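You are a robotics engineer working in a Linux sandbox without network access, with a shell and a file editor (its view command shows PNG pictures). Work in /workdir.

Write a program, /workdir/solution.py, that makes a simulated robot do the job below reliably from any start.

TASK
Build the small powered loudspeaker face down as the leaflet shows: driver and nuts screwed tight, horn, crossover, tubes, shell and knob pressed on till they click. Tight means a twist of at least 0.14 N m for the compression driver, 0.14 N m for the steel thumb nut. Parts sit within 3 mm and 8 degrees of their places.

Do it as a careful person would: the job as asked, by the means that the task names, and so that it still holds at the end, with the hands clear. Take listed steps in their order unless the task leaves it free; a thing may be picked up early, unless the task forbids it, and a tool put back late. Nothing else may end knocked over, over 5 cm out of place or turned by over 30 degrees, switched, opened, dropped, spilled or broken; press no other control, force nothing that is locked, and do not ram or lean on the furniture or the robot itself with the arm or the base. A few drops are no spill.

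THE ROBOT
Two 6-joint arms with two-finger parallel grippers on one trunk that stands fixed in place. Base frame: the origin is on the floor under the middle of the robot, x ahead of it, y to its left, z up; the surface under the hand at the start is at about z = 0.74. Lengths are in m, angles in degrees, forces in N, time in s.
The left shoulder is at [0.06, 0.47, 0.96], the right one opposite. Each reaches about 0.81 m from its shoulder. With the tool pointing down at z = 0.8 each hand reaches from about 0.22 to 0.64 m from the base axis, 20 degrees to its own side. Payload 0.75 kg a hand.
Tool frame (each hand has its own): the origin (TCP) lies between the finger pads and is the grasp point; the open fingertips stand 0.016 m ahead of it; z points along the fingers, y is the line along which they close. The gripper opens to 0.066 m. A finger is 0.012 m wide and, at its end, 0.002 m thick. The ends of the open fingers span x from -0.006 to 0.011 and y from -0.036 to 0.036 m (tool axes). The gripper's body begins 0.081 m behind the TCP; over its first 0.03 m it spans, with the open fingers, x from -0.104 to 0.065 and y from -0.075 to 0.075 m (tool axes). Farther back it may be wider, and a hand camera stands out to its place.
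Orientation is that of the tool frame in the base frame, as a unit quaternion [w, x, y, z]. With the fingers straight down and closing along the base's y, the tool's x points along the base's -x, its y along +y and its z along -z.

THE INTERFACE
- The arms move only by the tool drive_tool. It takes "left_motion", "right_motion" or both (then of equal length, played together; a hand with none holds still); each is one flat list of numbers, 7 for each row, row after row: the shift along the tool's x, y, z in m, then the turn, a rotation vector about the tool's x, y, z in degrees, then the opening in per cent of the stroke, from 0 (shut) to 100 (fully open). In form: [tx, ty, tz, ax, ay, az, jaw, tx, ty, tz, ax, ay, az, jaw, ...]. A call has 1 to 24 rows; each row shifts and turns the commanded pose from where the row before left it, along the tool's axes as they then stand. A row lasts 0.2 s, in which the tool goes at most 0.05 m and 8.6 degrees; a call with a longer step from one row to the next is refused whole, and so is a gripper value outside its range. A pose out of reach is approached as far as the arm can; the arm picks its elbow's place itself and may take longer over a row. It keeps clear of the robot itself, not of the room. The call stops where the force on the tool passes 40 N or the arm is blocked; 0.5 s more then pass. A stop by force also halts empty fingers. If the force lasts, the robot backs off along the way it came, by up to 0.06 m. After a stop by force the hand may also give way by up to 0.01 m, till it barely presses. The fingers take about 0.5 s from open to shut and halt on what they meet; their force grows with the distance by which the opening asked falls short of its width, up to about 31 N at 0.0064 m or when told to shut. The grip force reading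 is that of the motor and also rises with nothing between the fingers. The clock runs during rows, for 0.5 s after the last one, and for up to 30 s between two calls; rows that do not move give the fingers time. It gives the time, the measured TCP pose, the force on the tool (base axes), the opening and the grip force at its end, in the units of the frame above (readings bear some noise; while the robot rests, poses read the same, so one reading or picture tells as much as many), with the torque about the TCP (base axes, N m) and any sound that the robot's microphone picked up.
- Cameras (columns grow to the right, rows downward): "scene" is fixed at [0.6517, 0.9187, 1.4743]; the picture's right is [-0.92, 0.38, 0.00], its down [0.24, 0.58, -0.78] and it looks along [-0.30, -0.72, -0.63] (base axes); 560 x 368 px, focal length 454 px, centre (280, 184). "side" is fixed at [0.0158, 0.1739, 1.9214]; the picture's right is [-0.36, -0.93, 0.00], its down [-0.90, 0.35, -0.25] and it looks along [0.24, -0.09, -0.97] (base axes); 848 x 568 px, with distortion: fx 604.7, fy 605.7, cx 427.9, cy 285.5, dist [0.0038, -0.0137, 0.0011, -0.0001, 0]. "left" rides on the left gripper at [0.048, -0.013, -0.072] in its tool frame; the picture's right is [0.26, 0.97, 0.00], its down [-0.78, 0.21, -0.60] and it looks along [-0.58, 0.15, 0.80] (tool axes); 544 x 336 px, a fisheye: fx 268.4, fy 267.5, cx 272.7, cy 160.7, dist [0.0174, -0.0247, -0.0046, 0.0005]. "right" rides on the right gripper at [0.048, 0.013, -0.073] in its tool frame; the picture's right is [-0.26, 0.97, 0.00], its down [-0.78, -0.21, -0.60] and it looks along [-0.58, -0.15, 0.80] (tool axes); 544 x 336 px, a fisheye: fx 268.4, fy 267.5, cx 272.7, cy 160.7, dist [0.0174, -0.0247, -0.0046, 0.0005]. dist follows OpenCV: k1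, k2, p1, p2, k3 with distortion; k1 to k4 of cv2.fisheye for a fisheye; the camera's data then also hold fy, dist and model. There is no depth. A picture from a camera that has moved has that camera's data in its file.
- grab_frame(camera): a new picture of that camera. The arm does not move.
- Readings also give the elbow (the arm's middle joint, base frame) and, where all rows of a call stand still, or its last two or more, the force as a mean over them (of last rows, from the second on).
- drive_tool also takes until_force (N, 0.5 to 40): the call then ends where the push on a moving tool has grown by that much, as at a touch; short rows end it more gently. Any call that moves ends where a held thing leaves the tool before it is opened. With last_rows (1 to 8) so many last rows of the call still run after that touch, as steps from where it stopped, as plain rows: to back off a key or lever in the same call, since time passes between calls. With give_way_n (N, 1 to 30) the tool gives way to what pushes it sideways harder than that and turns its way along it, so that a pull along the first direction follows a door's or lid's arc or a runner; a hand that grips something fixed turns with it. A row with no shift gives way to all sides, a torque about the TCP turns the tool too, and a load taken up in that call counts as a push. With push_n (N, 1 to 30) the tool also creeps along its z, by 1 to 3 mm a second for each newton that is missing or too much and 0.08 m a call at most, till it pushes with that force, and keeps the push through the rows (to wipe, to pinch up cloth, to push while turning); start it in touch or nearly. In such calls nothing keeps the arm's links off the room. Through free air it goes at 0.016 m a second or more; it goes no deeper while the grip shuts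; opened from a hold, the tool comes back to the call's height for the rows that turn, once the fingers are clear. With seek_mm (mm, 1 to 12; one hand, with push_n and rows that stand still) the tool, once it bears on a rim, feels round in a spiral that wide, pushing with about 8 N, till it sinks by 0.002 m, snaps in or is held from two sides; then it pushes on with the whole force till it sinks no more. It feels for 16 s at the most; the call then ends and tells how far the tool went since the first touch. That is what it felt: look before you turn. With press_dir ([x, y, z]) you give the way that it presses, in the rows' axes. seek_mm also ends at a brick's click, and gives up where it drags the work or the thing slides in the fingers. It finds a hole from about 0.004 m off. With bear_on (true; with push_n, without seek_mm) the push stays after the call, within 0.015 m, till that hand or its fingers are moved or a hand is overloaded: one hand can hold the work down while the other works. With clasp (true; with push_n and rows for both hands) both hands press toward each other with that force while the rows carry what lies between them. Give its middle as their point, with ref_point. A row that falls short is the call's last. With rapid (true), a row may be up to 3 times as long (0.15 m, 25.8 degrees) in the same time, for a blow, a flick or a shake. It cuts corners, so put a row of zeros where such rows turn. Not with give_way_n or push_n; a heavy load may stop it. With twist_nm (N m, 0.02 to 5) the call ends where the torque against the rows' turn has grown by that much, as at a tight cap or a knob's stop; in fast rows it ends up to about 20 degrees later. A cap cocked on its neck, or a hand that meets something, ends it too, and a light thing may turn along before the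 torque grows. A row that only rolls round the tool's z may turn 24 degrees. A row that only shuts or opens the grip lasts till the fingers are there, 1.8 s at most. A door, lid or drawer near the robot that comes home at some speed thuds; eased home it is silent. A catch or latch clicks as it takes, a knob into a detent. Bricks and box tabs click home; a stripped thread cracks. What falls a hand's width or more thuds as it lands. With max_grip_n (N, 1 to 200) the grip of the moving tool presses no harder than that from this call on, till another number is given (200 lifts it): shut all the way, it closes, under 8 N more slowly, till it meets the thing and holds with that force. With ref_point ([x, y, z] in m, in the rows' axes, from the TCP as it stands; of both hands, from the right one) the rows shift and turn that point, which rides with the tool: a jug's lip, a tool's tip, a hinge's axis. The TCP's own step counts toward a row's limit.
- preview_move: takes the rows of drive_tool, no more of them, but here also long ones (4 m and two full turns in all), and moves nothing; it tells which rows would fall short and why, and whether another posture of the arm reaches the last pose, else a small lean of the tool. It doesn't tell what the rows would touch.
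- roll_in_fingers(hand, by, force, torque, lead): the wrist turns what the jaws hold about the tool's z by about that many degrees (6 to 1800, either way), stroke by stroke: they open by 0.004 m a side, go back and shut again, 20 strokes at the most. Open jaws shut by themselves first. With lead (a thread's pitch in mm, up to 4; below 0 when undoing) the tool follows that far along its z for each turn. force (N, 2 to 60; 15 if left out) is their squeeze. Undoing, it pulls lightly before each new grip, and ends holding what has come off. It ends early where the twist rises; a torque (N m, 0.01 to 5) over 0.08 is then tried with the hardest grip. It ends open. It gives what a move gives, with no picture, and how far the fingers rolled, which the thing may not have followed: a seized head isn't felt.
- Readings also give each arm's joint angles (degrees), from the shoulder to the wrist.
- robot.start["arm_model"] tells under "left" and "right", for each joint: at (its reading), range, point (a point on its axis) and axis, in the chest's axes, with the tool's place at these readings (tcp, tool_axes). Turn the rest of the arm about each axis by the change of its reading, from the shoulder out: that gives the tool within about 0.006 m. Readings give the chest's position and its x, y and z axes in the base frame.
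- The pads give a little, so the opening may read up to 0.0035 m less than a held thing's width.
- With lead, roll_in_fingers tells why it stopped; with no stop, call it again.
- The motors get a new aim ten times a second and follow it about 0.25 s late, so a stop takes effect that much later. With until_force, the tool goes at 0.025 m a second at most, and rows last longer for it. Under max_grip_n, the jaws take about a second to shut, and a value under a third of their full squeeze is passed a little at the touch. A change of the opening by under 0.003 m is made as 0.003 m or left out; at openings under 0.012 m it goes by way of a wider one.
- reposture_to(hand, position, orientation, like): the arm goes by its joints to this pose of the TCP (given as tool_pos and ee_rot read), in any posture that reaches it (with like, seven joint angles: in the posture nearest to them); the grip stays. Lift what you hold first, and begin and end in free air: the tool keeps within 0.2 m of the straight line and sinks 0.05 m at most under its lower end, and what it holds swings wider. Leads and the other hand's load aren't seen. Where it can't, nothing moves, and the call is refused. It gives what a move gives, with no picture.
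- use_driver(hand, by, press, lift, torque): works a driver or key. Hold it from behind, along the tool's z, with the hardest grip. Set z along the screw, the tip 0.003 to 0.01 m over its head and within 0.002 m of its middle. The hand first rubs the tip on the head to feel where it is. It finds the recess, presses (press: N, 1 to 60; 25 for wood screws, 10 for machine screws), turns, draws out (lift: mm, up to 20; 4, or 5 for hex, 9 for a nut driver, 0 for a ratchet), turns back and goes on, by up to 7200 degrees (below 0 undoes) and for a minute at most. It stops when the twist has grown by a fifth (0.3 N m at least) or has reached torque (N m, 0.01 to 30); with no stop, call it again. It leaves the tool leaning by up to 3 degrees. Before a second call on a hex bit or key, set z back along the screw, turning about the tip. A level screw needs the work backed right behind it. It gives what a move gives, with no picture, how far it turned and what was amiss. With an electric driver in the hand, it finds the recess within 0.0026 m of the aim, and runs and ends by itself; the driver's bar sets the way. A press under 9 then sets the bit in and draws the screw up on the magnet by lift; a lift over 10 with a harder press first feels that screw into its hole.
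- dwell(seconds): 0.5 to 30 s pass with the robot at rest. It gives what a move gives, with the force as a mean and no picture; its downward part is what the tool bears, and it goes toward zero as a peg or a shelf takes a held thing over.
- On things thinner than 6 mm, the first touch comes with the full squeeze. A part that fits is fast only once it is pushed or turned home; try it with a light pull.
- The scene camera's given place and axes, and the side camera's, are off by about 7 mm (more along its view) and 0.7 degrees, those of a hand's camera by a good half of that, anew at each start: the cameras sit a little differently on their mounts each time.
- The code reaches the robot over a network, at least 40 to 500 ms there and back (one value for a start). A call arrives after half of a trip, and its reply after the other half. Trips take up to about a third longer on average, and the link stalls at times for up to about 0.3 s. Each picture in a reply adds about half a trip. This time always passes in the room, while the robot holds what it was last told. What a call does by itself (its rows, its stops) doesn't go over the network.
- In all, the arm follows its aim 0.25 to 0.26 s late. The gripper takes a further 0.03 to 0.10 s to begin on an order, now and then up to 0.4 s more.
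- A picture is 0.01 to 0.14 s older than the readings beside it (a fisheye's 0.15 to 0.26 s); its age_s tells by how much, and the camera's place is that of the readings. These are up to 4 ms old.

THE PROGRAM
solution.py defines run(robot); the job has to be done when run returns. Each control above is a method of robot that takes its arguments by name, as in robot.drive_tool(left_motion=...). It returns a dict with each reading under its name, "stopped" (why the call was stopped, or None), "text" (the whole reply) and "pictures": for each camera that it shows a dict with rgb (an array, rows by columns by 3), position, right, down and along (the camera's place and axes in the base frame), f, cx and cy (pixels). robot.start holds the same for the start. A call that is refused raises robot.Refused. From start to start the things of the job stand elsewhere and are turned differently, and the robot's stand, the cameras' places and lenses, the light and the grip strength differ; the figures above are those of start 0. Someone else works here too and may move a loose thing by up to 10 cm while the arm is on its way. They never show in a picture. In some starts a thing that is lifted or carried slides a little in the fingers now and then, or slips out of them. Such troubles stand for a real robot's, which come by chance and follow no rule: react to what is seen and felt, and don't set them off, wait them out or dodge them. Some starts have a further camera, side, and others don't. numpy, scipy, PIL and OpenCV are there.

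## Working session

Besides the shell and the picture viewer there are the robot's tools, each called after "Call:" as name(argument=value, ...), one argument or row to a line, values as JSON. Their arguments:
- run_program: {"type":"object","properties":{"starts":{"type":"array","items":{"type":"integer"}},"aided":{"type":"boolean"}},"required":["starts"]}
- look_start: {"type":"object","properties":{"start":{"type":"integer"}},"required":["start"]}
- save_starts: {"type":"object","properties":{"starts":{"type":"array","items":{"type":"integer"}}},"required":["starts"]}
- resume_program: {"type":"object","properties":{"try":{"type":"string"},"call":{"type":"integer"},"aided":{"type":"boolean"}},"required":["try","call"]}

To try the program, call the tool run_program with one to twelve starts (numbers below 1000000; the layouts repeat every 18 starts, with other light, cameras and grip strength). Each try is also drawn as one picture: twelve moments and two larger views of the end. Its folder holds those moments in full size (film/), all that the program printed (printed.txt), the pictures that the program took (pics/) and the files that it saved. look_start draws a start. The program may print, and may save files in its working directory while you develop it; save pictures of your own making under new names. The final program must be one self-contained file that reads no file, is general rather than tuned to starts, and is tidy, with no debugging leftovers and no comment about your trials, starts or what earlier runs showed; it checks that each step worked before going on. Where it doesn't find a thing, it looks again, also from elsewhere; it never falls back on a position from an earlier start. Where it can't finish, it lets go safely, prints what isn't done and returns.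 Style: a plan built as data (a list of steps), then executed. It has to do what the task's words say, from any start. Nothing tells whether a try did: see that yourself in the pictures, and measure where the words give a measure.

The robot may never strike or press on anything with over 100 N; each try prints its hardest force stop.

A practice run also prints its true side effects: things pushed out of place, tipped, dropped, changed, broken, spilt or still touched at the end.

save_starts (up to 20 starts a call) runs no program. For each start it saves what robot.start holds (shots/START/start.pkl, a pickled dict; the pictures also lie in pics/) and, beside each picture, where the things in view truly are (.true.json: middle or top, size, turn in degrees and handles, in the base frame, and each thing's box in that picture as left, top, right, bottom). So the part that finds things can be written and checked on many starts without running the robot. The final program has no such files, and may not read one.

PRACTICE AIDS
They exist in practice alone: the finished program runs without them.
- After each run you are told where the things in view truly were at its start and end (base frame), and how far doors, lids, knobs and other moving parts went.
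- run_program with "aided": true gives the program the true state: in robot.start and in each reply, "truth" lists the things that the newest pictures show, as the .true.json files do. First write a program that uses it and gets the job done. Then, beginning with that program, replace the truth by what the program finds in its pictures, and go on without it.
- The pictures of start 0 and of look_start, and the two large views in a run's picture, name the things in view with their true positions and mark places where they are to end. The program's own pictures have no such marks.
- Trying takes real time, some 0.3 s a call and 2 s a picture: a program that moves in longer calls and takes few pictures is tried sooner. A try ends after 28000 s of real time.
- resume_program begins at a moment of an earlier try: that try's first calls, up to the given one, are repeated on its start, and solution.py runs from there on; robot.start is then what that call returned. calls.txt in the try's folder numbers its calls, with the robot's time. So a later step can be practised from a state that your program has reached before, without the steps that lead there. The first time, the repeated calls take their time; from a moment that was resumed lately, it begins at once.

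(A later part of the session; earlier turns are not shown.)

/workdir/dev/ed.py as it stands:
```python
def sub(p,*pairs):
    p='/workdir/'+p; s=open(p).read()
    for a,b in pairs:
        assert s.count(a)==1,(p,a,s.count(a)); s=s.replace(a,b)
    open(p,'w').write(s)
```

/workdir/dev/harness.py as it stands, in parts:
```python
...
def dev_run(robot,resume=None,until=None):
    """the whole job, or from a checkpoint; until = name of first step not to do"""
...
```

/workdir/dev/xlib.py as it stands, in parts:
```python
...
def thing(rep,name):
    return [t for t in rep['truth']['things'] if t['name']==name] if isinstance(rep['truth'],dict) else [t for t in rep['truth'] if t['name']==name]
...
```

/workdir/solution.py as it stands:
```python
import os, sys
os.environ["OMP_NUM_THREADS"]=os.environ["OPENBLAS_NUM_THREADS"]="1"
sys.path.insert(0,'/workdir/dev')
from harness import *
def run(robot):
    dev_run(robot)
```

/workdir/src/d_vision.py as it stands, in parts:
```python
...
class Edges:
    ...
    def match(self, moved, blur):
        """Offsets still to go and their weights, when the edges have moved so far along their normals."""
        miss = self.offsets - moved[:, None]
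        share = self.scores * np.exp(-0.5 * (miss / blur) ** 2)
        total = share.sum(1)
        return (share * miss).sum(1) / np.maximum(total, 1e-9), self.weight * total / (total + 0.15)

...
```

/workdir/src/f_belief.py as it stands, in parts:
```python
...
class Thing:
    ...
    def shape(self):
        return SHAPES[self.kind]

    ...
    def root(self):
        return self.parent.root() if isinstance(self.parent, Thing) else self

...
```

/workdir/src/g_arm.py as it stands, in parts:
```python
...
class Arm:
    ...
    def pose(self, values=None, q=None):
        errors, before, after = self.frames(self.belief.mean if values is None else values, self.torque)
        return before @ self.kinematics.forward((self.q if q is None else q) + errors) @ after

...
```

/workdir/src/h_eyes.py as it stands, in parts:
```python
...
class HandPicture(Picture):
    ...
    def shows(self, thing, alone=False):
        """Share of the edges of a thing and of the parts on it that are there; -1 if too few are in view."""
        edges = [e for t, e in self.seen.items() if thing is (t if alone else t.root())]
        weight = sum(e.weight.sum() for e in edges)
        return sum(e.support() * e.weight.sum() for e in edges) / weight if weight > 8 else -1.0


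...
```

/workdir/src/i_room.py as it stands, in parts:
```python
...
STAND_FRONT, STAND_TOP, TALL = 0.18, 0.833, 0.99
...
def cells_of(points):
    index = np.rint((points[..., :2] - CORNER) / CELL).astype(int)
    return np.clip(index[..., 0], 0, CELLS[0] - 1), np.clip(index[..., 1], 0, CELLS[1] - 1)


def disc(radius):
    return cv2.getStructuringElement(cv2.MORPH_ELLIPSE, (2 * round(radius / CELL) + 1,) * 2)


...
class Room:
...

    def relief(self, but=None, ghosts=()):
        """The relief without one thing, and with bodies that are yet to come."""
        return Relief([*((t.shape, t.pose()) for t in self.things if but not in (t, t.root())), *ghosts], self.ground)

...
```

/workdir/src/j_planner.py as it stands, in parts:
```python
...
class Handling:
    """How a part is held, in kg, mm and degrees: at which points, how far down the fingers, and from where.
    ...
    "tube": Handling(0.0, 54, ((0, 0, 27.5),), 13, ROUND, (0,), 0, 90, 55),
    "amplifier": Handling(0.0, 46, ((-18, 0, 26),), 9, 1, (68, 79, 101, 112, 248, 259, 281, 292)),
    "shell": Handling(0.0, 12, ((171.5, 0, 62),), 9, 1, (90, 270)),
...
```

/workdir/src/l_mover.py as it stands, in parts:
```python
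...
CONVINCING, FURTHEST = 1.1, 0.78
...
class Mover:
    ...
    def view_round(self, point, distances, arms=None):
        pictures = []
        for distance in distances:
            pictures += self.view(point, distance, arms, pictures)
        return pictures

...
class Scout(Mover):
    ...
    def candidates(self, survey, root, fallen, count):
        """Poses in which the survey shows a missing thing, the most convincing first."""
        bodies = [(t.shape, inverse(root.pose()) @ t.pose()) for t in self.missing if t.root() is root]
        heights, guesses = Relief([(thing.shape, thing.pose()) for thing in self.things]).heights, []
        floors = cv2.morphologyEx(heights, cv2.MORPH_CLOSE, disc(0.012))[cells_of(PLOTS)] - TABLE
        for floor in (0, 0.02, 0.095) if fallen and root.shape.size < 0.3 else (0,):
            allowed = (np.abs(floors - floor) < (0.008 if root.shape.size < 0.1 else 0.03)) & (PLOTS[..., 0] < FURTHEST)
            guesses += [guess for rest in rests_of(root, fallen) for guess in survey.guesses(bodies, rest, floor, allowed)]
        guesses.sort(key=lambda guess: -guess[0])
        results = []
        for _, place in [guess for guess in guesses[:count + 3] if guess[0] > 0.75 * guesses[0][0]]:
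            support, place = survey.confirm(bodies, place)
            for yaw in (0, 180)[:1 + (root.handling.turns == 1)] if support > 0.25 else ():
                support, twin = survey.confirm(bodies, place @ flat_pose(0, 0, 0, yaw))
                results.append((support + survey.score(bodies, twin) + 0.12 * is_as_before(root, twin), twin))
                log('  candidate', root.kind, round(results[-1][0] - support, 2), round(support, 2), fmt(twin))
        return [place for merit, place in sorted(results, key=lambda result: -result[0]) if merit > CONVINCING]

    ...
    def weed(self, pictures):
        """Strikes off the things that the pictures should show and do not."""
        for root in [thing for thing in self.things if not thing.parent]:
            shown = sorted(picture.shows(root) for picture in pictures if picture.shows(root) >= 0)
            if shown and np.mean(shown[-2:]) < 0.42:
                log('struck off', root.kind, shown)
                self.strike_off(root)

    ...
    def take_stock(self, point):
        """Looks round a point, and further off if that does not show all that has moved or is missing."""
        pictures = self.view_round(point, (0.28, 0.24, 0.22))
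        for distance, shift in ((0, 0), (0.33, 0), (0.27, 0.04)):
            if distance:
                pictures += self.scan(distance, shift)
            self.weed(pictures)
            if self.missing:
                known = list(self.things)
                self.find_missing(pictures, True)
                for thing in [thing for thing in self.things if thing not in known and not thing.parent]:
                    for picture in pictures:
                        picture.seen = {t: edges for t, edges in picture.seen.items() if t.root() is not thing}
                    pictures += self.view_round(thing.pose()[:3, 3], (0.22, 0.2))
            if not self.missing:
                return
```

```bash
cd /workdir; cat src/d_vision.py; cat dev/lib.py | head -40; cat dev/lg.py
```

```text
# ---------------------------------------------------------------- pictures

class Picture:
    """One picture with its lens and the camera pose that came with it."""

    def __init__(self, data):
        self.rgb = np.asarray(data["rgb"], np.uint8)
        self.smooth = cv2.GaussianBlur(self.rgb.astype(np.float32), (0, 0), 0.6)
        self.height, self.width = self.rgb.shape[:2]
        self.focal = np.array([data["f"], data.get("fy", data["f"])])
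        self.centre = np.array([data["cx"], data["cy"]]) - 0.5
        self.fisheye = data.get("model") == "fisheye"
        self.dist = np.r_[data.get("dist", np.zeros(5))]
        u, _, vt = np.linalg.svd(np.c_[data["right"], data["down"], data["along"]])
        self.read = pose(data["position"], u @ vt)
        self.pose = self.read
        self.usable = np.ones((self.height, self.width), np.uint8)
        if self.fisheye:
            rows, columns = np.indices(self.usable.shape)
            self.usable[np.hypot(columns - self.centre[0], rows - self.centre[1]) > 0.5 * self.width - 4] = 0
        self.usable[:2] = self.usable[-2:] = self.usable[:, :2] = self.usable[:, -2:] = 0

    def bend(self, r):
        """Distorted radius of the angle (fisheye) or tangent (other lenses) r."""
        k, s = self.dist, r * r
        return r * (1 + s * (k[0] + s * (k[1] + (s * (k[2] + s * k[3]) if self.fisheye else 0))))

    def project(self, points):
        """Pixels of points in the camera frame; far outside the picture for those behind it."""
        side = np.maximum(np.hypot(points[..., 0], points[..., 1]), 1e-9)
        angle = np.arctan2(side, points[..., 2])
        limit = 1.3 if self.fisheye else 0.9
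        radius = self.bend(np.minimum(angle, limit) if self.fisheye else np.tan(np.minimum(angle, limit)))
        radius = radius + np.maximum(angle - limit, 0)
        return points[..., :2] * (radius / side)[..., None] * self.focal + self.centre

    def rays(self, pixels):
        flat = (np.asarray(pixels, float) - self.centre) / self.focal
        radius = np.maximum(np.linalg.norm(flat, axis=-1), 1e-9)
        r = np.minimum(radius, 1.3)
        for _ in range(5):
            r = np.minimum(r * radius / self.bend(r), 1.3)
        angle = r if self.fisheye else np.arctan(r)
        return np.concatenate([flat * (np.sin(angle) / radius)[..., None], np.cos(angle)[..., None]], -1)

    def sample(self, image, pixels, how=cv2.INTER_LINEAR):
        grid = np.asarray(pixels, np.float32)
        if grid.size == 0:
            return np.zeros(grid.shape[:-1] + image.shape[2:], image.dtype)
        flat = grid.reshape(-1, 2)
        flat = np.pad(flat, ((0, -len(flat) % 512), (0, 0))).reshape(-1, 512, 2)
        values = cv2.remap(image, flat, None, how, borderMode=cv2.BORDER_CONSTANT)
        return values.reshape(-1, *image.shape[2:])[:grid.size // 2].reshape(grid.shape[:-1] + image.shape[2:])

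    def sees(self, pixels):
        return self.sample(self.usable, pixels, cv2.INTER_NEAREST) > 0


def cast_all(bodies, rays):
    """First hits of camera rays on bodies, which are pairs of a shape and its pose in the camera frame."""
    depth, material, face = np.full(len(rays), np.inf), np.zeros(len(rays), int), np.zeros(len(rays), int)
    for shape, place in bodies:
        t, m, f = shape.cast(inverse(place)[:3, 3], rays @ place[:3, :3])
        nearer = t < depth
        depth[nearer], material[nearer], face[nearer] = t[nearer], m[nearer], f[nearer]
    return depth, material, face


class Edges:
    """The edges of one body that a picture should show, and the picture's edges found across them."""

    def __init__(self, picture, shape, place, others=(), spacing=3.0, backdrop="table"):
        self.picture, self.place = picture, place
        eye = inverse(place)[:3, 3]
        near = np.linalg.norm(np.clip(eye, shape.corners.min(0), shape.corners.max(0)) - eye)
        points, directions = shape.outline(eye, spacing * max(near, 0.07) / picture.focal[0])
        seen = apply(place, points)
        pixels = picture.project(seen)
        tangent = picture.project(seen + 1e-4 * directions @ place[:3, :3].T) - pixels
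        distance = np.linalg.norm(seen, axis=1)
        keep = picture.sees(pixels) & (np.linalg.norm(tangent, axis=1) > 0.3e-4 * picture.focal[0] / distance)
        points, seen, pixels, distance = points[keep], seen[keep], pixels[keep], distance[keep]
        normal = unit(tangent[keep]) @ np.array([[0.0, 1.0], [-1.0, 0.0]])
        rays = np.vstack([unit(seen), picture.rays(pixels - 0.7 * normal), picture.rays(pixels + 0.7 * normal)])
        depth, material, face = (a.reshape(3, -1) for a in cast_all([(shape, place), *others], rays))
        material = np.where(np.isfinite(depth), material, MATERIALS.index(backdrop))
        alike = material[1] == material[2]
        with np.errstate(invalid="ignore"):
            gap = np.abs(depth[1] - depth[2]) > 4 * MM
        keep = (depth[0] > distance - 0.6 * MM) & (~alike | (face[1] != face[2]))
        keep &= np.isfinite(depth[1:]).any(0) & (depth[1:].min(0) > distance - 6 * MM)
        self.points, self.seen, self.pixels, self.normal = points[keep], seen[keep], pixels[keep], normal[keep]
        self.material, self.distance = material[1:, keep], distance[keep]
        change = PALETTE[self.material[1]] - PALETTE[self.material[0]]
        self.signed = np.linalg.norm(np.nan_to_num(change), axis=1) > 50
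        self.change = unit(np.nan_to_num(change))
        self.weight = np.where(self.signed, 1.0, np.where(alike[keep], np.where(gap[keep], 0.3, 0.2), 0.7))
        slopes = [(picture.project(self.seen + 1e-5 * axis) - self.pixels) / 1e-5 for axis in np.eye(3)]
        by_shift = np.stack([(s * self.normal).sum(1) for s in slopes], 1) @ place[:3, :3]
        self.jacobian = np.c_[by_shift, np.cross(self.points, by_shift)]

    def __len__(self):
        return len(self.points)

    def rate(self, slope, level):
        """How much a colour slope across each edge looks like that edge, from 0 to 1."""
        size = np.linalg.norm(slope, axis=-1)
        along = np.maximum(np.einsum("n...c,nc->n...", slope, self.change), 0)
        signed = self.signed.reshape((-1,) + (1,) * (size.ndim - 1))
        strength = np.where(signed, along * along / np.maximum(size, 1e-6), size) / (2.5 + 0.03 * level)
        return strength ** 2 / (1 + strength ** 2), size

    def search(self, reach):
        """Finds the likeliest edges within reach pixels along each normal."""
        steps = np.arange(-reach - 2, reach + 3.0)
        line = self.pixels[:, None] + steps[None, :, None] * self.normal[:, None]
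        tangent = (self.normal @ np.array([[0.0, -1.0], [1.0, 0.0]]))[:, None]
        profile = sum(self.picture.sample(self.picture.smooth, line + k * tangent) for k in (-1, 0, 1)) / 3
        usable = self.picture.sees(line)
        score, size = self.rate((profile[:, 2:] - profile[:, :-2]) / 2, profile[:, 1:-1].mean(-1))
        before, here, after = size[:, :-2], size[:, 1:-1], size[:, 2:]
        peak = (here >= before) & (here > after) & usable[:, :-4] & usable[:, 4:]
        fine = steps[2:-2] + np.where(peak, 0.5 * (before - after) / np.minimum(before - 2 * here + after, -1e-6), 0)
        score = np.where(peak, score[:, 1:-1], 0)
        best = np.argsort(-score, axis=1)[:, :4]
        self.offsets, self.scores = np.take_along_axis(fine, best, 1), np.take_along_axis(score, best, 1)
        return self

    def match(self, moved, blur):
        """Offsets still to go and their weights, when the edges have moved so far along their normals."""
        miss = self.offsets - moved[:, None]
        share = self.scores * np.exp(-0.5 * (miss / blur) ** 2)
        total = share.sum(1)
        return (share * miss).sum(1) / np.maximum(total, 1e-9), self.weight * total / (total + 0.15)

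    def support(self, blur=1.0):
        """Share of the expected edges that the picture shows."""
        if not len(self):
            return 0.0
        found = (self.scores * np.exp(-0.5 * (self.offsets / blur) ** 2)).max(1)
        return float(found @ self.weight / self.weight.sum())


class Fit:
    """Fits values with a normal prior to pictures.

    scene_of(values) lists views; a view is (picture, bodies to fit, other bodies, backdrop).
    """

    def __init__(self, scene_of, cov, spacing=4.0):
        self.scene_of, self.root, self.spacing = scene_of, np.linalg.cholesky(cov), spacing
        self.x = np.zeros(len(cov))
        base = [inverse(p) for p in self.places(self.x)]
        self.trust = np.ones(len(base))
        self.chain = np.array([[small_step(b @ p) for b, p in zip(base, self.places(1e-3 * axis))]
                               for axis in np.eye(len(cov))]) / 1e-3

    def places(self, x):
        return [place for view in self.scene_of(self.root @ x) for _, place in view[1]]

    def expected(self, spacing):
        return [Edges(picture, *body, [*bodies[:i], *bodies[i + 1:], *others], spacing, backdrop)
                for picture, bodies, others, backdrop in self.scene_of(self.root @ self.x)
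                for i, body in enumerate(bodies)]

    def slopes(self, edges):
        return [e.jacobian @ self.chain[:, i].T for i, e in enumerate(edges)]

    def shift(self, edges, shifts):
        """Starts afresh from the likeliest values that move each body's edges by its shift in pixels."""
        information, pull = np.eye(len(self.x)), np.zeros(len(self.x))
        for e, slope, shift in zip(edges, self.slopes(edges), shifts):
            information += slope.T @ slope / max(len(e), 1)
            pull += slope.T @ (e.normal @ shift) / max(len(e), 1)
        self.x = np.linalg.solve(information, pull)

    def settle(self):
        """Refines the values, first by a coarse search if they are vague; false if too little is in view."""
        edges = self.expected(2 * self.spacing)
        slope = np.vstack(self.slopes(edges))
        if sum(e.weight.sum() for e in edges) < 3:
            return False
        doubt = np.sqrt(np.square(slope).sum(1).mean())
        if doubt > 3:
            results = []
            for shift, _ in best_shifts([e for e in edges if len(e)], int(min(3.5 * doubt, 45)), 2 + (doubt > 6), 2):
                self.shift(edges, [shift] * len(edges))
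                results.append((self.refine((int(min(doubt + 3, 12)), 5, 3)).support(), self.x, self.edges))
            _, self.x, self.edges = max(results, key=lambda result: result[0])
        else:
            self.refine((7, 3) if doubt > 1.2 else (4,))
        self.trust[:] = [np.clip(5 * e.support() - 0.75, 0, 1) for e in self.edges]
        self.refine((2,))
        return True

    def support(self):
        return sum(e.support() * e.weight.sum() for e in self.edges) / max(self.weight(), 1e-6)

    def weight(self):
        return sum(e.weight.sum() for e in self.edges)

    def refine(self, reaches):
        for reach in reaches:
            self.edges = [e.search(reach) for e in self.expected(self.spacing * (1.5 if reach > 5 else 1))]
            slopes, step = self.slopes(self.edges), np.zeros(len(self.x))
            for blur in np.geomspace(max(0.6 * reach, 0.8), max(0.2 * reach, 0.6), 8):
                information, pull = np.eye(len(step)), -(self.x + step)
                for e, slope, trust in zip(self.edges, slopes, self.trust):
                    miss, weight = e.match(slope @ step, blur)
                    weight = trust * weight / (1.5 * max(blur, 1.0)) ** 2 / (1 + e.weight.sum() / 120)
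                    information += slope.T @ (slope * weight[:, None])
                    pull += slope.T @ (weight * miss)
                step += np.linalg.solve(information, pull)
            self.x = self.x + step
        for e, slope in zip(self.edges, slopes):
            e.offsets = e.offsets - (slope @ step)[:, None]
        self.values, self.cov = self.root @ self.x, self.root @ np.linalg.inv(information) @ self.root.T
        return self


def small_step(a):
    return np.r_[a[:3, 3], (a[2, 1] - a[1, 2]) / 2, (a[0, 2] - a[2, 0]) / 2, (a[1, 0] - a[0, 1]) / 2]


def best_shifts(edges, reach, stride=2, count=3):
    """Shifts in pixels, best first, that lay the expected edges on those of the picture, with their scores."""
    picture = edges[0].picture
    blurred = cv2.GaussianBlur(picture.rgb.astype(np.float32), (0, 0), 0.6 * stride)
    gradient = [cv2.Sobel(blurred, cv2.CV_32F, *order, ksize=1) * 0.5 * picture.usable[..., None]
                for order in ((1, 0), (0, 1))]
    steps = np.arange(-(reach // stride), reach // stride + 1) * stride
    shifts = np.stack(np.meshgrid(steps, steps), -1)
    total = np.zeros(shifts.shape[:2])
    for e in edges:
        where = e.pixels[:, None, None] + shifts
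        slope = sum(picture.sample(g, where) * e.normal[:, k, None, None, None].astype(np.float32)
                    for k, g in enumerate(gradient))
        score, _ = e.rate(0.7 * slope, picture.sample(blurred.mean(-1), where))
        total += np.tensordot(e.weight, score, 1)
    total /= max(sum(e.weight.sum() for e in edges), 1e-6)
    peaks = np.argwhere(total >= cv2.dilate(total, np.ones((3, 3))))
    peaks = sorted(peaks, key=lambda p: -total[p[0], p[1]])[:count]
    return [(shifts[r, c].astype(float), float(total[r, c])) for r, c in peaks]


"""dev loader: executes the src modules in one namespace"""
import glob,json,pickle,sys,time,os
for _f in sorted(glob.glob('/workdir/src/*.py')):
    exec(compile(open(_f).read(),_f,'exec'),globals())
cv2.setNumThreads(1)
from mont import mont
np.set_printoptions(suppress=True,precision=3,linewidth=200)
def load(f):
    f=f[:-4] if f.endswith('.png') else f
    d=json.load(open(f+'.json')); d['rgb']=cv2.imread(f+'.png')[...,::-1]
    p=Picture(d); p.name=os.path.basename(f); return p
def draw(pic,edges,scale=2,crop=None,matches=False):
    im=cv2.resize(pic.rgb.astype(np.uint8)[...,::-1],None,fx=scale,fy=scale,interpolation=cv2.INTER_CUBIC)
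    for e in edges:
        ok=(e.scores*np.exp(-.5*e.offsets**2)).max(1)>0.3 if hasattr(e,'scores') and len(e) else np.ones(len(e),bool)
        for p,o in zip(e.pixels,ok):
            cv2.circle(im,tuple(np.rint(((p+.5)*scale-.5)*8).astype(int)),6,(255,255,0) if o else (0,0,255),-1,cv2.LINE_AA,3)
    if crop is not None: im=im[max(0,int(crop[1]*scale)):int(crop[3]*scale),max(0,int(crop[0]*scale)):int(crop[2]*scale)]
    return im
def ortho(pic,place,z,x0,x1,y0,y1,res):
    """view of plane z (mm) of a body; place = body in camera; x right, y up"""
    X,Y=np.meshgrid(np.arange(x0,x1,res),np.arange(y1,y0,-res))
    P=np.stack([X,Y,0*X+z],-1)*MM
    im=pic.sample(pic.rgb,pic.project(apply(place,P)),cv2.INTER_CUBIC).clip(0,255).astype(np.uint8)[...,::-1].copy()
    st=10 if res<1 else 50
    for x in range(int(np.ceil(x0/st))*st,int(x1),st):
        for y in range(int(np.ceil(y0/st))*st,int(y1),st):
            cv2.circle(im,(int((x-x0)/res),int((y1-y)/res)),2 if x%50==0 and y%50==0 else 1,(0,0,255) if x%50==0 and y%50==0 else (255,255,0),-1)
    return im
def shots(run):
    """pictures of a run (needs log.pkl) with the last readings before each"""
    log=pickle.load(open(f'/workdir/runs/{run}/log.pkl','rb'))
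    files=sorted(f for f in glob.glob(f'/workdir/runs/{run}/pics/*.png') if '/000_' not in f)
    out=[];last=log[0][2]
    for n,kw,r in log[1:]:
        if 'left_tool_pos' in r: last=r
        if n=='grab_frame':
            p=load(files[len(out)]); p.hand=kw['camera']; p.reply=last; p.truth=r.get('truth'); out.append(p)
    return out,log
from scipy.spatial import cKDTree
"""lg.py run from to [width]: compact log"""
import sys,re,os
run,a,b=sys.argv[1],int(sys.argv[2]),int(sys.argv[3]); W=int(sys.argv[4]) if len(sys.argv)>4 else 220; n=0
for l in open(f'/workdir/runs/{run}/log.txt'):
    m=re.match(r'\s+#(\d+)',l)
    if m: n=int(m.group(1))
    if a<=n<=b:
        l=l.rstrip().replace('drive_tool ','').replace("'",'').replace('_motion','').replace(', ',',').replace('; the commanded pose is now the measured one','')
        l=re.sub(r' t=[\d.]+| pos=\[[^\]]*\]','',l) if 'P' not in sys.argv else l
        l=re.sub(r'(\| )?stops so far.*','',l)
        if 'Q' in sys.argv and re.match(r'\s+#\d+ \{(left|right): \d+\} ',l) and 'STOP' not in l and re.search(r'g=[-\d.]+\s*$',l): continue
        if 'look' in l[:14]: l=' '.join(re.findall(r'^\s*#\d+|\w+:[\d.]+/\d+\[[^\]]*\]',l)[:int(os.environ.get('N',3))+1])
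        print(l.strip()[:W])
```

```bash
cd /workdir; for d in runs/02[12]_*; do echo "== $d"; grep -E "TROUBLE|FINISHED|CRASH" $d/log.txt | cut -c1-110 | uniq -c | head -12; done
```

```text
== runs/021_start19
      1 TROUBLE first port tube the tube is not where it was
      1 TROUBLE second port tube the tube does not click
      1 FINISHED 1690.3 1940.7
== runs/021_start20
      1 FINISHED 2101.0 2051.6
== runs/021_start21
      1 TROUBLE first port tube the tube does not click
      3 TROUBLE first port tube the fingers did not close on the tube
      2 TROUBLE first port tube the fingers did not close on the nut
      2 TROUBLE first port tube there is no way to bring the tube
      1 CRASH Traceback (most recent call last):
== runs/021_start22
      3 TROUBLE woofer the arm was stopped: stopped in row 3 (right hand): the arm was blocked; the commanded pose is 
      1 FINISHED 2510.2 2026.2
== runs/021_start24
      1 TROUBLE rear shell the shell slipped out of the fingers
      1 FINISHED 1749.0 2207.1
== runs/021_start25
      1 TROUBLE volume knob the knob is not where it was
      7 TROUBLE volume knob there is no way to bring the knob
      1 CRASH Traceback (most recent call last):
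== runs/022_start21
      1 TROUBLE first port tube the tube does not click
      1 TROUBLE second port tube the tube does not click
      1 FINISHED 2283.9 2534.3
== runs/022_start25
      1 TROUBLE first port tube the tube does not click
      1 TROUBLE first plate nut the nut is not where it was
      1 TROUBLE second plate nut the hand has no room to turn the nut
      1 FINISHED 2316.5 2377.0
== runs/022_start26
      1 TROUBLE first port tube the tube does not click
      1 TROUBLE second port tube the tube does not click
      1 FINISHED 1976.6 1997.0
== runs/022_start28
      1 TROUBLE first port tube the tube does not click
      1 TROUBLE second port tube the tube does not click
      1 FINISHED 2537.2 2437.4
== runs/022_start29
      1 TROUBLE woofer the woofer is not where it was
      1 TROUBLE first port tube the tube does not click
      1 FINISHED 2065.5 2654.9
== runs/022_start30
      1 TROUBLE woofer the horn slipped out of the fingers
      1 TROUBLE woofer the woofer is not where it was
      1 TROUBLE second woofer nut the nut slipped out of the fingers
      1 TROUBLE first port tube the tube does not click
      1 TROUBLE second plate nut the nut is not where it was
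      3 TROUBLE second plate nut there is no way to bring the nut
      1 TROUBLE second plate nut the fingers did not close on the nut
      3 TROUBLE second plate nut there is no way to bring the nut
      1 CRASH Traceback (most recent call last):
== runs/022_start31
      1 TROUBLE woofer the woofer is not where it was
      8 TROUBLE crossover there is no way to bring the crossover
      1 CRASH Traceback (most recent call last):
== runs/022_start32
      1 TROUBLE crossover the crossover does not click
      1 FINISHED 2116.8 2416.7
== runs/022_start33
      1 TROUBLE first port tube the tube does not click
      1 FINISHED 1893.2 2161.1
== runs/022_start34
      1 TROUBLE first woofer nut the nut is not where it was
      1 TROUBLE first port tube the tube does not click
      1 TROUBLE second port tube the tube does not click
      1 TROUBLE first plate nut the nut slipped out of the fingers
      1 TROUBLE first plate nut the nut is not where it was
      1 FINISHED 1821.6 2065.5
```

```bash
cd /workdir; for r in 022_start30 022_start34 021_start24; do echo "=== $r"; grep -n -B7 "slipped out" runs/$r/log.txt | sed -E 's/ F=\[[^]]*\]| M=\[[^]]*\]//g; s/drive_tool //' | cut -c1-230; done
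```

```text
=== 022_start30
158-  #86 look right 0.3s baff:0.77/351[-2,-3,-0,0d] horn:0.79/450[-1,-4,1,0d] ampl:0.84/102[0,-4,1,-0d] tube:0.81/19[-1,-4,0] driv:0.78/113[-1,-4,-0] cros:0.72/56[-1,-4,0,1d]
159-  #87 t=186.6 {'right_motion': 6} pos=[0.3628, -0.139, 0.7787] w=0.048 g=0.0  
160-  #88 t=187.5 {'right_motion': 1, 'max_grip_n': 200} pos=[0.3628, -0.1392, 0.7784] w=0.0285 g=32.9  
161-  #89 t=189.1 {'right_motion': 5} pos=[0.3617, -0.1406, 0.8069] w=0.0285 g=32.7  
162-  #90 look right 0.3s horn:0.82/429[-2,-3,1,0d tilt 0/0] baff:0.85/322[-2,-3,-0,0d] ampl:0.82/62[0,-4,1,-0d] tube:0.76/20[-1,-4,0] driv:0.81/112[-1,-4,-0] cros:0.60/68[-1,-4,0,1d]
163-lay right (325.0,-480.0,740.0) yaw 30.0 tilt 0.0
164-  #91 t=195.2 {'right_motion': 24} pos=[0.3278, -0.442, 0.8367] w=0.0 g=24.8 STOP stopped in row 24 (right hand): the held thing left the tool; the commanded pose is now the measured one 
165:TROUBLE woofer the horn slipped out of the fingers
--
458-  #327 look right 0.3s baff:0.66/253[-2,-3,0,0d] nut:0.86/15[-2,-3,-0] woof:0.74/157[-2,-3,-1,0d] nut:0.73/32[-2,-4,0]
459-  #328 t=618.1 {'right_motion': 7} pos=[0.3019, 0.0396, 0.7646] w=0.039 g=0.1  
460-  #329 t=619.1 {'right_motion': 1, 'max_grip_n': 200} pos=[0.3019, 0.0398, 0.7645] w=0.0195 g=32.9  
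461-  #330 t=620.7 {'right_motion': 5} pos=[0.3009, 0.0401, 0.794] w=0.0195 g=33.3  
462-  #331 look right 0.3s nut:0.77/46[-3,-3,1 tilt 0/0] baff:0.65/234[-2,-3,0,0d] woof:0.56/52[-2,-3,-1,0d]
463-seat right second woofer nut (-18.0,50.0,24.0) yaw -120.0 tilt 0.0
464-  #332 t=623.3 {'right_motion': 24} pos=[0.3021, 0.0371, 0.8694] w=0.0 g=25.9 STOP stopped in row 6 (right hand): the held thing left the tool; the commanded pose is now the measured one heard: thud, thud
465:TROUBLE second woofer nut the nut slipped out of the fingers
=== 022_start34
1197-  #904 t=1532.3 {'left_motion': 2} pos=[0.417, 0.2543, 0.7668] w=0.0388 g=0.1  
1198-  #905 t=1533.2 {'left_motion': 2} pos=[0.4154, 0.2557, 0.7665] w=0.0388 g=0.1  
1199-  #906 t=1534.2 {'left_motion': 1, 'max_grip_n': 200} pos=[0.4146, 0.2556, 0.7664] w=0.0192 g=32.6  
1200-  #907 t=1535.8 {'left_motion': 5} pos=[0.4144, 0.2558, 0.7943] w=0.0192 g=32.8  
1201-  #908 look left 1.0s nut:0.74/67[0,-1,0 tilt 1/0] baff:0.62/246[-0,-2,-0,0d] shel:0.77/104[-1,-2,-0,0d]
1202-seat left first plate nut (-77.0,0.0,97.0) yaw 30.0 tilt 0.0
1203-  #909 t=1538.7 {'left_motion': 11} pos=[0.3979, 0.2075, 0.8981] w=0.0 g=26.4 STOP stopped in row 6 (left hand): the held thing left the tool; the commanded pose is now the measured one 
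1204:TROUBLE first plate nut the nut slipped out of the fingers
=== 021_start24
914-  #700 look left 0.1s shel:0.59/470[-2,4,0,-0d]
915-  #701 t=1328.6 {'left_motion': 7} pos=[0.4232, 0.5391, 0.8275] w=0.0635 g=0.1  
916-  #702 t=1330.2 {'left_motion': 1, 'max_grip_n': 200} pos=[0.4227, 0.54, 0.8271] w=0.043 g=29.8  
917-  #703 t=1332.1 {'left_motion': 5} pos=[0.417, 0.5402, 0.8514] w=0.043 g=30.1  
918-  #704 look left 0.2s shel:0.81/376[-1,4,1,-0d tilt 1/1]
919-seat left rear shell (0.0,0.0,20.0) yaw 0.0 tilt 0.0
920-  #705 t=1334.5 {'left_motion': 24} pos=[0.4241, 0.526, 0.9491] w=0.0 g=23.8 STOP stopped in row 5 (left hand): the held thing left the tool; the commanded pose is now the measured one 
921:TROUBLE rear shell the shell slipped out of the fingers
```

```bash
cd /workdir; grep -nE "found|struck|candidate|TROUBLE|take_stock" runs/022_start30/log.txt | sed -n '40,140p' | cut -c1-130 | awk 'NR>8' | head -90
```

```text
479:  candidate nut 0.83 0.31 (664.2,-142.7,740.0) yaw 0.0 tilt 0.0
480:  candidate nut 0.73 0.29 (684.6,232.4,750.5) yaw 13.0 tilt 90.0
481:  candidate nut 0.81 0.31 (694.6,230.8,740.0) yaw 0.0 tilt 0.0
482:found nut (664.2,-142.7,740.0) yaw 0.0 tilt 0.0
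875:TROUBLE first port tube the tube does not click
879:take_stock _
886:struck off nut [np.float64(0.010184365729133936), np.float64(0.12357415359844941), np.float64(0.13608627945787963)]
887:  candidate nut 0.66 0.2 (677.2,-164.5,762.0) yaw 90.0 tilt 180.0
914:  candidate nut 0.75 0.26 (672.8,-164.3,750.5) yaw 24.2 tilt 90.0
915:  candidate nut 0.82 0.36 (710.1,242.9,740.0) yaw 0.0 tilt 0.0
916:  candidate nut 0.82 0.27 (680.4,-161.5,740.0) yaw -0.0 tilt 0.0
917:  candidate nut 0.72 0.33 (702.2,251.0,750.5) yaw -24.6 tilt 90.0
918:found nut (710.1,242.9,740.0) yaw 0.0 tilt 0.0
1276:TROUBLE second plate nut the nut is not where it was
1280:take_stock _
1288:struck off nut [np.float64(0.19773012094635992), np.float64(0.27923265953678694), np.float64(0.2937858676188562)]
1289:  candidate nut 0.77 0.38 (717.7,244.4,740.0) yaw -0.0 tilt 0.0
1290:found nut (717.7,244.4,740.0) yaw -0.0 tilt 0.0
1297:TROUBLE second plate nut there is no way to bring the nut
1301:take_stock _
1308:struck off nut [np.float64(0.3549154756496388), np.float64(0.39998753190275055), np.float64(0.43366111771145943)]
1334:  candidate nut 0.8 0.29 (713.5,250.0,740.0) yaw -0.0 tilt 0.0
1335:  candidate nut 0.69 0.32 (674.0,-94.8,750.5) yaw 23.9 tilt 90.0
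1362:  candidate nut 0.71 0.32 (708.0,257.3,750.5) yaw -60.2 tilt 90.0
1363:  candidate nut 0.81 0.47 (712.4,243.5,740.0) yaw -0.0 tilt 0.0
1364:found nut (712.4,243.5,740.0) yaw -0.0 tilt 0.0
1372:TROUBLE second plate nut there is no way to bring the nut
1376:take_stock _
1383:struck off nut [np.float64(0.36435008707887584), np.float64(0.41485067915060286), np.float64(0.4212583566841364)]
1384:  candidate nut 0.77 0.38 (717.0,244.4,740.0) yaw -0.0 tilt 0.0
1385:found nut (717.0,244.4,740.0) yaw -0.0 tilt 0.0
1392:TROUBLE second plate nut there is no way to bring the nut
1396:take_stock _
1403:struck off baffle [np.float64(0.0395361003299013), np.float64(0.7599335590642328)]
1404:struck off nut [np.float64(0.3454920849869664), np.float64(0.39552865070207655), np.float64(0.4433489573855665)]
1405:  candidate nut 0.75 0.4 (716.7,245.9,740.0) yaw -0.0 tilt 0.0
1406:found nut (716.7,245.9,740.0) yaw -0.0 tilt 0.0
1436:  candidate baffle 0.96 0.88 (420.9,-105.3,740.0) yaw -82.3 tilt 0.0
1437:  candidate baffle 0.4 0.66 (420.7,-105.7,740.0) yaw 97.7 tilt 0.0
1438:found baffle (420.9,-105.3,740.0) yaw -82.3 tilt 0.0
1449:TROUBLE second plate nut the fingers did not close on the nut
1454:take_stock _
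1462:struck off nut [np.float64(0.049845158989003095), np.float64(0.08306122951386982), np.float64(0.14922541927720875)]
1463:  candidate nut 0.74 0.33 (712.1,225.0,750.5) yaw 9.5 tilt 90.0
1489:  candidate nut 0.82 0.36 (712.9,227.1,740.0) yaw -0.0 tilt 0.0
1490:  candidate nut 0.8 0.32 (706.2,150.5,740.0) yaw -0.0 tilt 0.0
1491:  candidate nut 0.71 0.34 (699.4,157.8,750.5) yaw 23.1 tilt 90.0
1492:found nut (712.9,227.1,740.0) yaw -0.0 tilt 0.0
1500:TROUBLE second plate nut there is no way to bring the nut
1504:take_stock _
1511:struck off nut [np.float64(0.2554845425348427), np.float64(0.2588954042593454), np.float64(0.27802680832957116)]
1512:  candidate nut 0.81 0.36 (721.6,233.4,740.0) yaw -0.0 tilt 0.0
1513:found nut (721.6,233.4,740.0) yaw -0.0 tilt 0.0
1520:TROUBLE second plate nut there is no way to bring the nut
1524:take_stock _
1531:struck off nut [np.float64(0.3094867271768305), np.float64(0.39562227107529707), np.float64(0.4316346237826595)]
1557:  candidate nut 0.82 0.33 (710.4,227.4,740.0) yaw -0.0 tilt 0.0
1558:  candidate nut 0.73 0.28 (706.1,238.2,750.5) yaw -23.2 tilt 90.0
1559:  candidate nut 0.8 0.32 (701.5,152.8,740.0) yaw 0.0 tilt 0.0
1560:found nut (710.4,227.4,740.0) yaw -0.0 tilt 0.0
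1568:TROUBLE second plate nut there is no way to bring the nut
```

```bash
cd /workdir; python3 - <<'E'
import re,glob,collections
R=collections.defaultdict(list)
for f in sorted(glob.glob('runs/02[12]_*/log.txt')):
    c={}; surveyed=False
    for l in open(f):
        if l.startswith('SURVEY'): surveyed=True
        m=re.match(r'\s+candidate (\w+) ([\d.]+) ([\d.]+) (.*)',l)
        if m: c[m.group(4)]=(float(m.group(2)),float(m.group(3)))
        m=re.match(r'found (\w+) (.*)',l)
        if m and m.group(2) in c and not ('start30' in f and surveyed and m.group(1)=='nut'): R[m.group(1),surveyed].append(c[m.group(2)])
for k,v in sorted(R.items()): print(k,len(v),'score min',sorted(a for a,b in v)[:4],'support min',sorted(b for a,b in v)[:5])
E
```

```text
('amplifier', False) 16 score min [0.72, 0.76, 0.79, 0.79] support min [0.73, 0.73, 0.73, 0.74, 0.76]
('amplifier', True) 1 score min [0.81] support min [0.75]
('baffle', True) 5 score min [0.58, 0.81, 0.82, 0.92] support min [0.67, 0.71, 0.81, 0.87, 0.88]
('crossover', False) 16 score min [0.75, 0.75, 0.76, 0.76] support min [0.69, 0.78, 0.78, 0.79, 0.79]
('driver', False) 17 score min [0.72, 0.72, 0.75, 0.75] support min [0.66, 0.69, 0.72, 0.72, 0.72]
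('horn', False) 16 score min [0.55, 0.6, 0.62, 0.62] support min [0.72, 0.74, 0.74, 0.75, 0.75]
('horn', True) 1 score min [0.8] support min [0.78]
('knob', False) 16 score min [0.6, 0.64, 0.73, 0.73] support min [0.54, 0.56, 0.62, 0.73, 0.74]
('knob', True) 3 score min [0.7, 0.76, 0.83] support min [0.71, 0.74, 0.76]
('nut', False) 64 score min [0.81, 0.82, 0.82, 0.82] support min [0.7, 0.73, 0.75, 0.76, 0.76]
('nut', True) 4 score min [0.79, 0.81, 0.86, 0.99] support min [0.44, 0.55, 0.62, 0.85]
('shell', False) 16 score min [0.68, 0.7, 0.71, 0.71] support min [0.71, 0.75, 0.75, 0.8, 0.81]
('shell', True) 2 score min [0.48, 0.85] support min [0.74, 0.83]
('tube', False) 32 score min [0.59, 0.68, 0.73, 0.75] support min [0.71, 0.72, 0.72, 0.79, 0.79]
('tube', True) 3 score min [0.73, 0.73, 0.78] support min [0.69, 0.79, 0.81]
('woofer', False) 16 score min [0.66, 0.68, 0.73, 0.74] support min [0.79, 0.79, 0.8, 0.81, 0.81]
('woofer', True) 2 score min [0.92, 0.95] support min [0.83, 0.83]
```

```bash
cd /workdir; python3 - <<'E'
import cv2,numpy as np
a=cv2.imread('runs/022_start30/room.png'); b=cv2.imread('runs/022_start31/room.png')
for x,y in((.664,-.143),(.71,.243),(.70,.15)):
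    i=int((x+.1)/.002)-130; j=int((y+.9)/.002)-150
    cv2.circle(a,(a.shape[1]-1-j,a.shape[0]-1-i),5,(255,255,255),1)
cv2.imwrite('view/a.png',np.hstack([a,b]))
E
ls runs/022_start31 | head -30; ls runs/022_start31/film
```

```text
calls.pkl
calls.txt
cp112.pkl
cp148.pkl
cp267.pkl
cp382.pkl
cp66.pkl
film
film.png
fit
log.txt
pics
printed.txt
room.png
solution.py
start.pkl
00_0s.png
01_30s.png
02_95s.png
03_122s.png
04_179s.png
05_226s.png
06_321s.png
07_402s.png
08_561s.png
09_694s.png
10_942s.png
11_1013s.png
```

View /workdir/view/a.png

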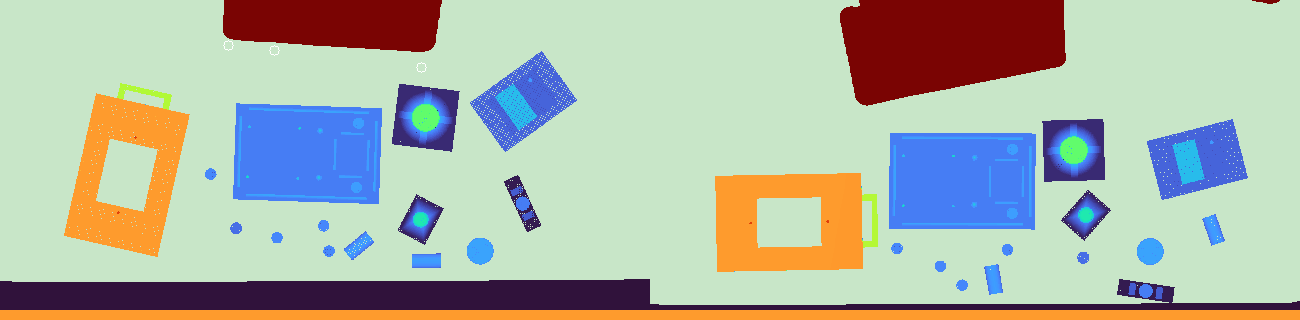

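```bash
cd /workdir; python3 - <<'E'
import sys; sys.path.insert(0,'dev')
from ed import sub
sub('src/j_planner.py',
('''    "amplifier": Handling(0.0, 46,''','''    "crossover": Handling(0.0, 25, ((0, 0, 18),), 14, 2, (0, 15, 30, 150, 165)),
    "amplifier": Handling(0.0, 46,'''))
sub('src/l_mover.py',
('''        floors = cv2.morphologyEx(heights, cv2.MORPH_CLOSE, disc(0.012))[cells_of(PLOTS)] - TABLE
''','''        floors = cv2.morphologyEx(heights, cv2.MORPH_CLOSE, disc(0.012))[cells_of(PLOTS)] - TABLE
        area = self.room.open_top()[cells_of(PLOTS)] if fallen and root.shape.size < 0.07 else PLOTS[..., 0] < FURTHEST
'''),
('''(0.008 if root.shape.size < 0.1 else 0.03)) & (PLOTS[..., 0] < FURTHEST)''','''(0.008 if root.shape.size < 0.1 else 0.03)) & area'''),
('''            if shown and np.mean(shown[-2:]) < 0.42:''','''            if shown and np.mean(shown[-2:]) < 0.42 and shown[-1] < GOOD_MATCH:'''),
('''                    pictures += self.view_round(thing.pose()[:3, 3], (0.22, 0.2))
            if not self.missing:''','''                    pictures += self.view_round(thing.pose()[:3, 3], (0.22, 0.2))
                self.weed(pictures)
            if not self.missing:'''))
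sub('src/i_room.py',
('''    def relief(self, but=None''','''    def open_top(self):
        """The table top, well off all that is tall."""
        return self.top & (cv2.dilate(self.ground, disc(0.04)) < TALL - MM)

    def relief(self, but=None'''))
E
for r in 021_start19 021_start25 022_start25 022_start29 022_start30 022_start31 022_start34; do echo == $r; grep -E "^(carry|drag|found|TROUBLE)" runs/$r/log.txt | grep -B1 -A2 -m2 "not where it was" | cut -c1-150; done; ls /tmp/found*.pkl | wc -l
```

```text
== 021_start19
drag Leg(right tube tilt 15 from (246.6,-71.9,753.1) yaw 105.8 tilt 90.0 to (229.5,-57.3,753.1) yaw -159.2 tilt 90.0 cost 1.8 last=True)
TROUBLE first port tube the tube is not where it was
found shell (440.8,374.4,740.0) yaw 110.2 tilt 0.0
drag Leg(right tube tilt 15 from (219.1,-21.0,753.2) yaw -178.5 tilt 90.0 to (234.1,-36.0,753.2) yaw -178.5 tilt 90.0 cost 0.8 last=True)
== 021_start25
carry Leg(right knob tilt 16 from (336.3,-148.5,739.9) yaw -0.0 tilt 0.0 to (425.2,16.9,859.1) yaw 64.2 tilt 0.2 cost 3.2 last=True)
TROUBLE volume knob the knob is not where it was
found knob (432.4,-138.3,757.0) yaw 0.0 tilt 180.0
TROUBLE volume knob there is no way to bring the knob
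== 022_start25
carry Leg(left nut tilt 0 from (340.7,315.7,740.0) yaw 30.0 tilt 0.0 to (387.1,132.5,856.1) yaw -119.8 tilt 0.5 cost 0.1 last=True)
TROUBLE first plate nut the nut is not where it was
found baffle (414.9,77.2,740.0) yaw -76.5 tilt 0.0
carry Leg(left nut tilt 16 from (344.2,260.1,740.0) yaw 0.0 tilt 0.0 to (433.5,2.8,857.1) yaw -46.1 tilt 0.5 cost 1.9 last=True)
== 022_start29
carry Leg(right woofer tilt 32 from (486.4,-247.0,739.9) yaw 23.1 tilt 0.0 to (405.4,87.9,759.9) yaw -179.4 tilt 0.0 cost 5.8 last=True)
TROUBLE woofer the woofer is not where it was
found woofer (581.1,-236.7,740.0) yaw 27.8 tilt 0.0
found tube (415.4,-607.8,753.3) yaw 121.6 tilt 90.0
== 022_start30
carry Leg(right woofer tilt 8 from (460.9,-450.1,739.8) yaw -60.1 tilt 0.0 to (417.5,-35.6,760.0) yaw 99.0 tilt 0.1 cost 0.4 last=True)
TROUBLE woofer the woofer is not where it was
found woofer (495.3,-524.3,740.0) yaw 30.1 tilt 0.0
carry Leg(right woofer tilt 8 from (495.1,-524.3,740.0) yaw 30.2 tilt 0.0 to (417.9,-35.3,760.1) yaw -170.7 tilt 0.1 cost 0.3 last=True)
--
carry Leg(left nut tilt 40 from (708.8,240.6,740.0) yaw -0.0 tilt 0.0 to (295.0,150.0,740.0) yaw 0.0 tilt 0.0 cost 18.8 last=False)
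TROUBLE second plate nut the nut is not where it was
found nut (717.7,244.4,740.0) yaw -0.0 tilt 0.0
TROUBLE second plate nut there is no way to bring the nut
== 022_start31
carry Leg(right woofer tilt 8 from (640.8,-389.1,740.0) yaw -165.0 tilt 0.0 to (418.9,-49.8,760.0) yaw 0.9 tilt 0.0 cost 0.6 last=True)
TROUBLE woofer the woofer is not where it was
carry Leg(right woofer tilt 8 from (642.6,-438.8,740.0) yaw -75.1 tilt 0.0 to (418.9,-49.8,760.0) yaw -89.1 tilt 0.0 cost 0.6 last=True)
carry Leg(left nut tilt 8 from (302.0,205.1,740.0) yaw -0.0 tilt 0.0 to (368.5,-0.3,764.0) yaw 165.8 tilt 0.0 cost 0.3 last=True)
== 022_start34
carry Leg(left nut tilt 0 from (386.3,231.4,740.0) yaw -0.0 tilt 0.0 to (311.2,133.7,763.8) yaw -47.6 tilt 0.0 cost 0.0 last=True)
TROUBLE first woofer nut the nut is not where it was
found nut (451.4,235.1,740.0) yaw 0.0 tilt 0.0
carry Leg(left nut tilt 0 from (355.5,286.8,740.0) yaw 30.0 tilt 0.0 to (314.3,133.7,763.6) yaw 177.6 tilt 0.1 cost 0.0 last=True)
--
carry Leg(left nut tilt 42 from (400.2,326.4,750.5) yaw 46.2 tilt 90.0 to (364.9,107.3,857.0) yaw -137.9 tilt 0.1 cost 8.4 last=True)
TROUBLE first plate nut the nut is not where it was
found nut (406.9,347.0,750.5) yaw -91.0 tilt 90.0
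carry Leg(left nut tilt 2 from (406.8,346.9,750.5) yaw -88.2 tilt 90.0 to (374.6,401.2,750.5) yaw -160.0 tilt 90.0 cost 12.4 last=False)
28
```

```bash
cd /workdir; cat > dev/build.py <<'E'
"""build.py [dev]: write solution.py (self-contained), or the dev wrapper"""
import glob,re,sys,ast,collections
if 'dev' in sys.argv:
    open('/workdir/solution.py','w').write('''import os,sys
os.environ["OMP_NUM_THREADS"]=os.environ["OPENBLAS_NUM_THREADS"]="1"
sys.path.insert(0,'/workdir/dev')
from harness import *
def run(robot): dev_run(robot)
'''); sys.exit()
parts=[open('/workdir/dev/header.txt').read().rstrip('\n')+'\n']
body='\n\n\n'.join(''.join(l for l in open(f) if not re.match(r'\s*log\(',l)).strip('\n') for f in sorted(glob.glob('/workdir/src/*.py')))
text=parts[0]+'\n'+body+'\n'
open('/workdir/solution.py','w').write(text)
tree=ast.parse(text)
for i,l in enumerate(text.split('\n'),1):
    if len(l)>120: print('long',i,len(l),l.strip()[:50])
words=collections.Counter(re.findall(r'\w+',text))
for n in ast.walk(tree):
    if isinstance(n,(ast.FunctionDef,ast.ClassDef)) and words[n.name]<2 and n.name not in('run','__init__','__len__'): print('unused',n.name)
    if isinstance(n,ast.Name) and isinstance(n.ctx,ast.Store) and words[n.id]<2: print('unused',n.id)
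    if isinstance(n,ast.Attribute) and isinstance(n.ctx,ast.Store) and words[n.attr]<2: print('unused attr',n.attr)
    if isinstance(n,ast.FunctionDef):
        loads={m.id for m in ast.walk(n) if isinstance(m,ast.Name) and isinstance(m.ctx,ast.Load)}
        for m in ast.walk(n):
            if isinstance(m,ast.Name) and isinstance(m.ctx,ast.Store) and m.id not in loads and m.id!='_': print('unused local',n.name,m.id)
        for a in n.args.args:
            if a.arg not in loads and a.arg!='self': print('unused arg',n.name,a.arg)
print(len(text.split('\n')),'lines')
E
cat > dev/header.txt <<'E'
"""Builds the small powered loudspeaker face down, as its leaflet shows.

The job is the list PLAN. The hand cameras find the parts; edge models of the parts, fitted to every picture, keep one
estimate of where the parts and the hands truly are. A planner picks the arm, the grip and the stopovers for each step,
and each step is checked by sight, by its click or by its twist before the next one begins.
"""
E
python3 dev/build.py; cat dev/ed.py; ls /tmp/found*.pkl
```

```text
long 276 126 strut = np.array([(r + d, y, z) for r, z in ((55.2
long 641 122 lean = np.arctan2(np.hypot(x, y), z) - np.arctan2(
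long 643 123 along = np.stack([np.cos(base) * np.sin(lean + ben
long 1025 121 return [t for t in self.things if picture.sees(pic
long 1274 130 total += cv2.remap(evidence, picture.project(seen)
long 1514 121 cost[own.clearance(places @ handling.grips, hand_c
long 1578 125 room = [free[cells_of(apply_all(slid(thing.pose(),
long 1674 121 able = (core > 0) & (self.room.ground[cells_of(app
long 1698 127 turns = [about("z", azimuth) @ about("y", tilt) @ 
long 1728 127 @ pose(-FINGERTIPS) for azimuth, tilt, side in gri
long 1920 122 guesses = [(*guess, picture) for picture in pictur
long 1941 123 guesses += [guess for rest in rests_of(root, falle
long 1961 122 self.enter(wanted.pop(), place, JUST_FOUND if corn
long 2115 121 if not step or not self.put_aside(thing, step, goa
long 2157 123 if distance < 0.08 and self.put_aside(other, later
long 2253 121 share = self.planner.share_out([later for later in
unused angle_between
2433 lines
def sub(p,*pairs):
    p='/workdir/'+p; s=open(p).read()
    for a,b in pairs:
        assert s.count(a)==1,(p,a,s.count(a)); s=s.replace(a,b)
    open(p,'w').write(s)
/tmp/found0.pkl
/tmp/found1.pkl
/tmp/found10.pkl
/tmp/found11.pkl
/tmp/found12.pkl
/tmp/found13.pkl
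/tmp/found14.pkl
/tmp/found15.pkl
/tmp/found16.pkl
/tmp/found17.pkl
/tmp/found18.pkl
/tmp/found19.pkl
/tmp/found2.pkl
/tmp/found20.pkl
/tmp/found21.pkl
/tmp/found23.pkl
/tmp/found27.pkl
/tmp/found3.pkl
/tmp/found35.pkl
/tmp/found4.pkl
/tmp/found41.pkl
/tmp/found45.pkl
/tmp/found5.pkl
/tmp/found53.pkl
/tmp/found6.pkl
/tmp/found7.pkl
/tmp/found8.pkl
/tmp/found9.pkl
```

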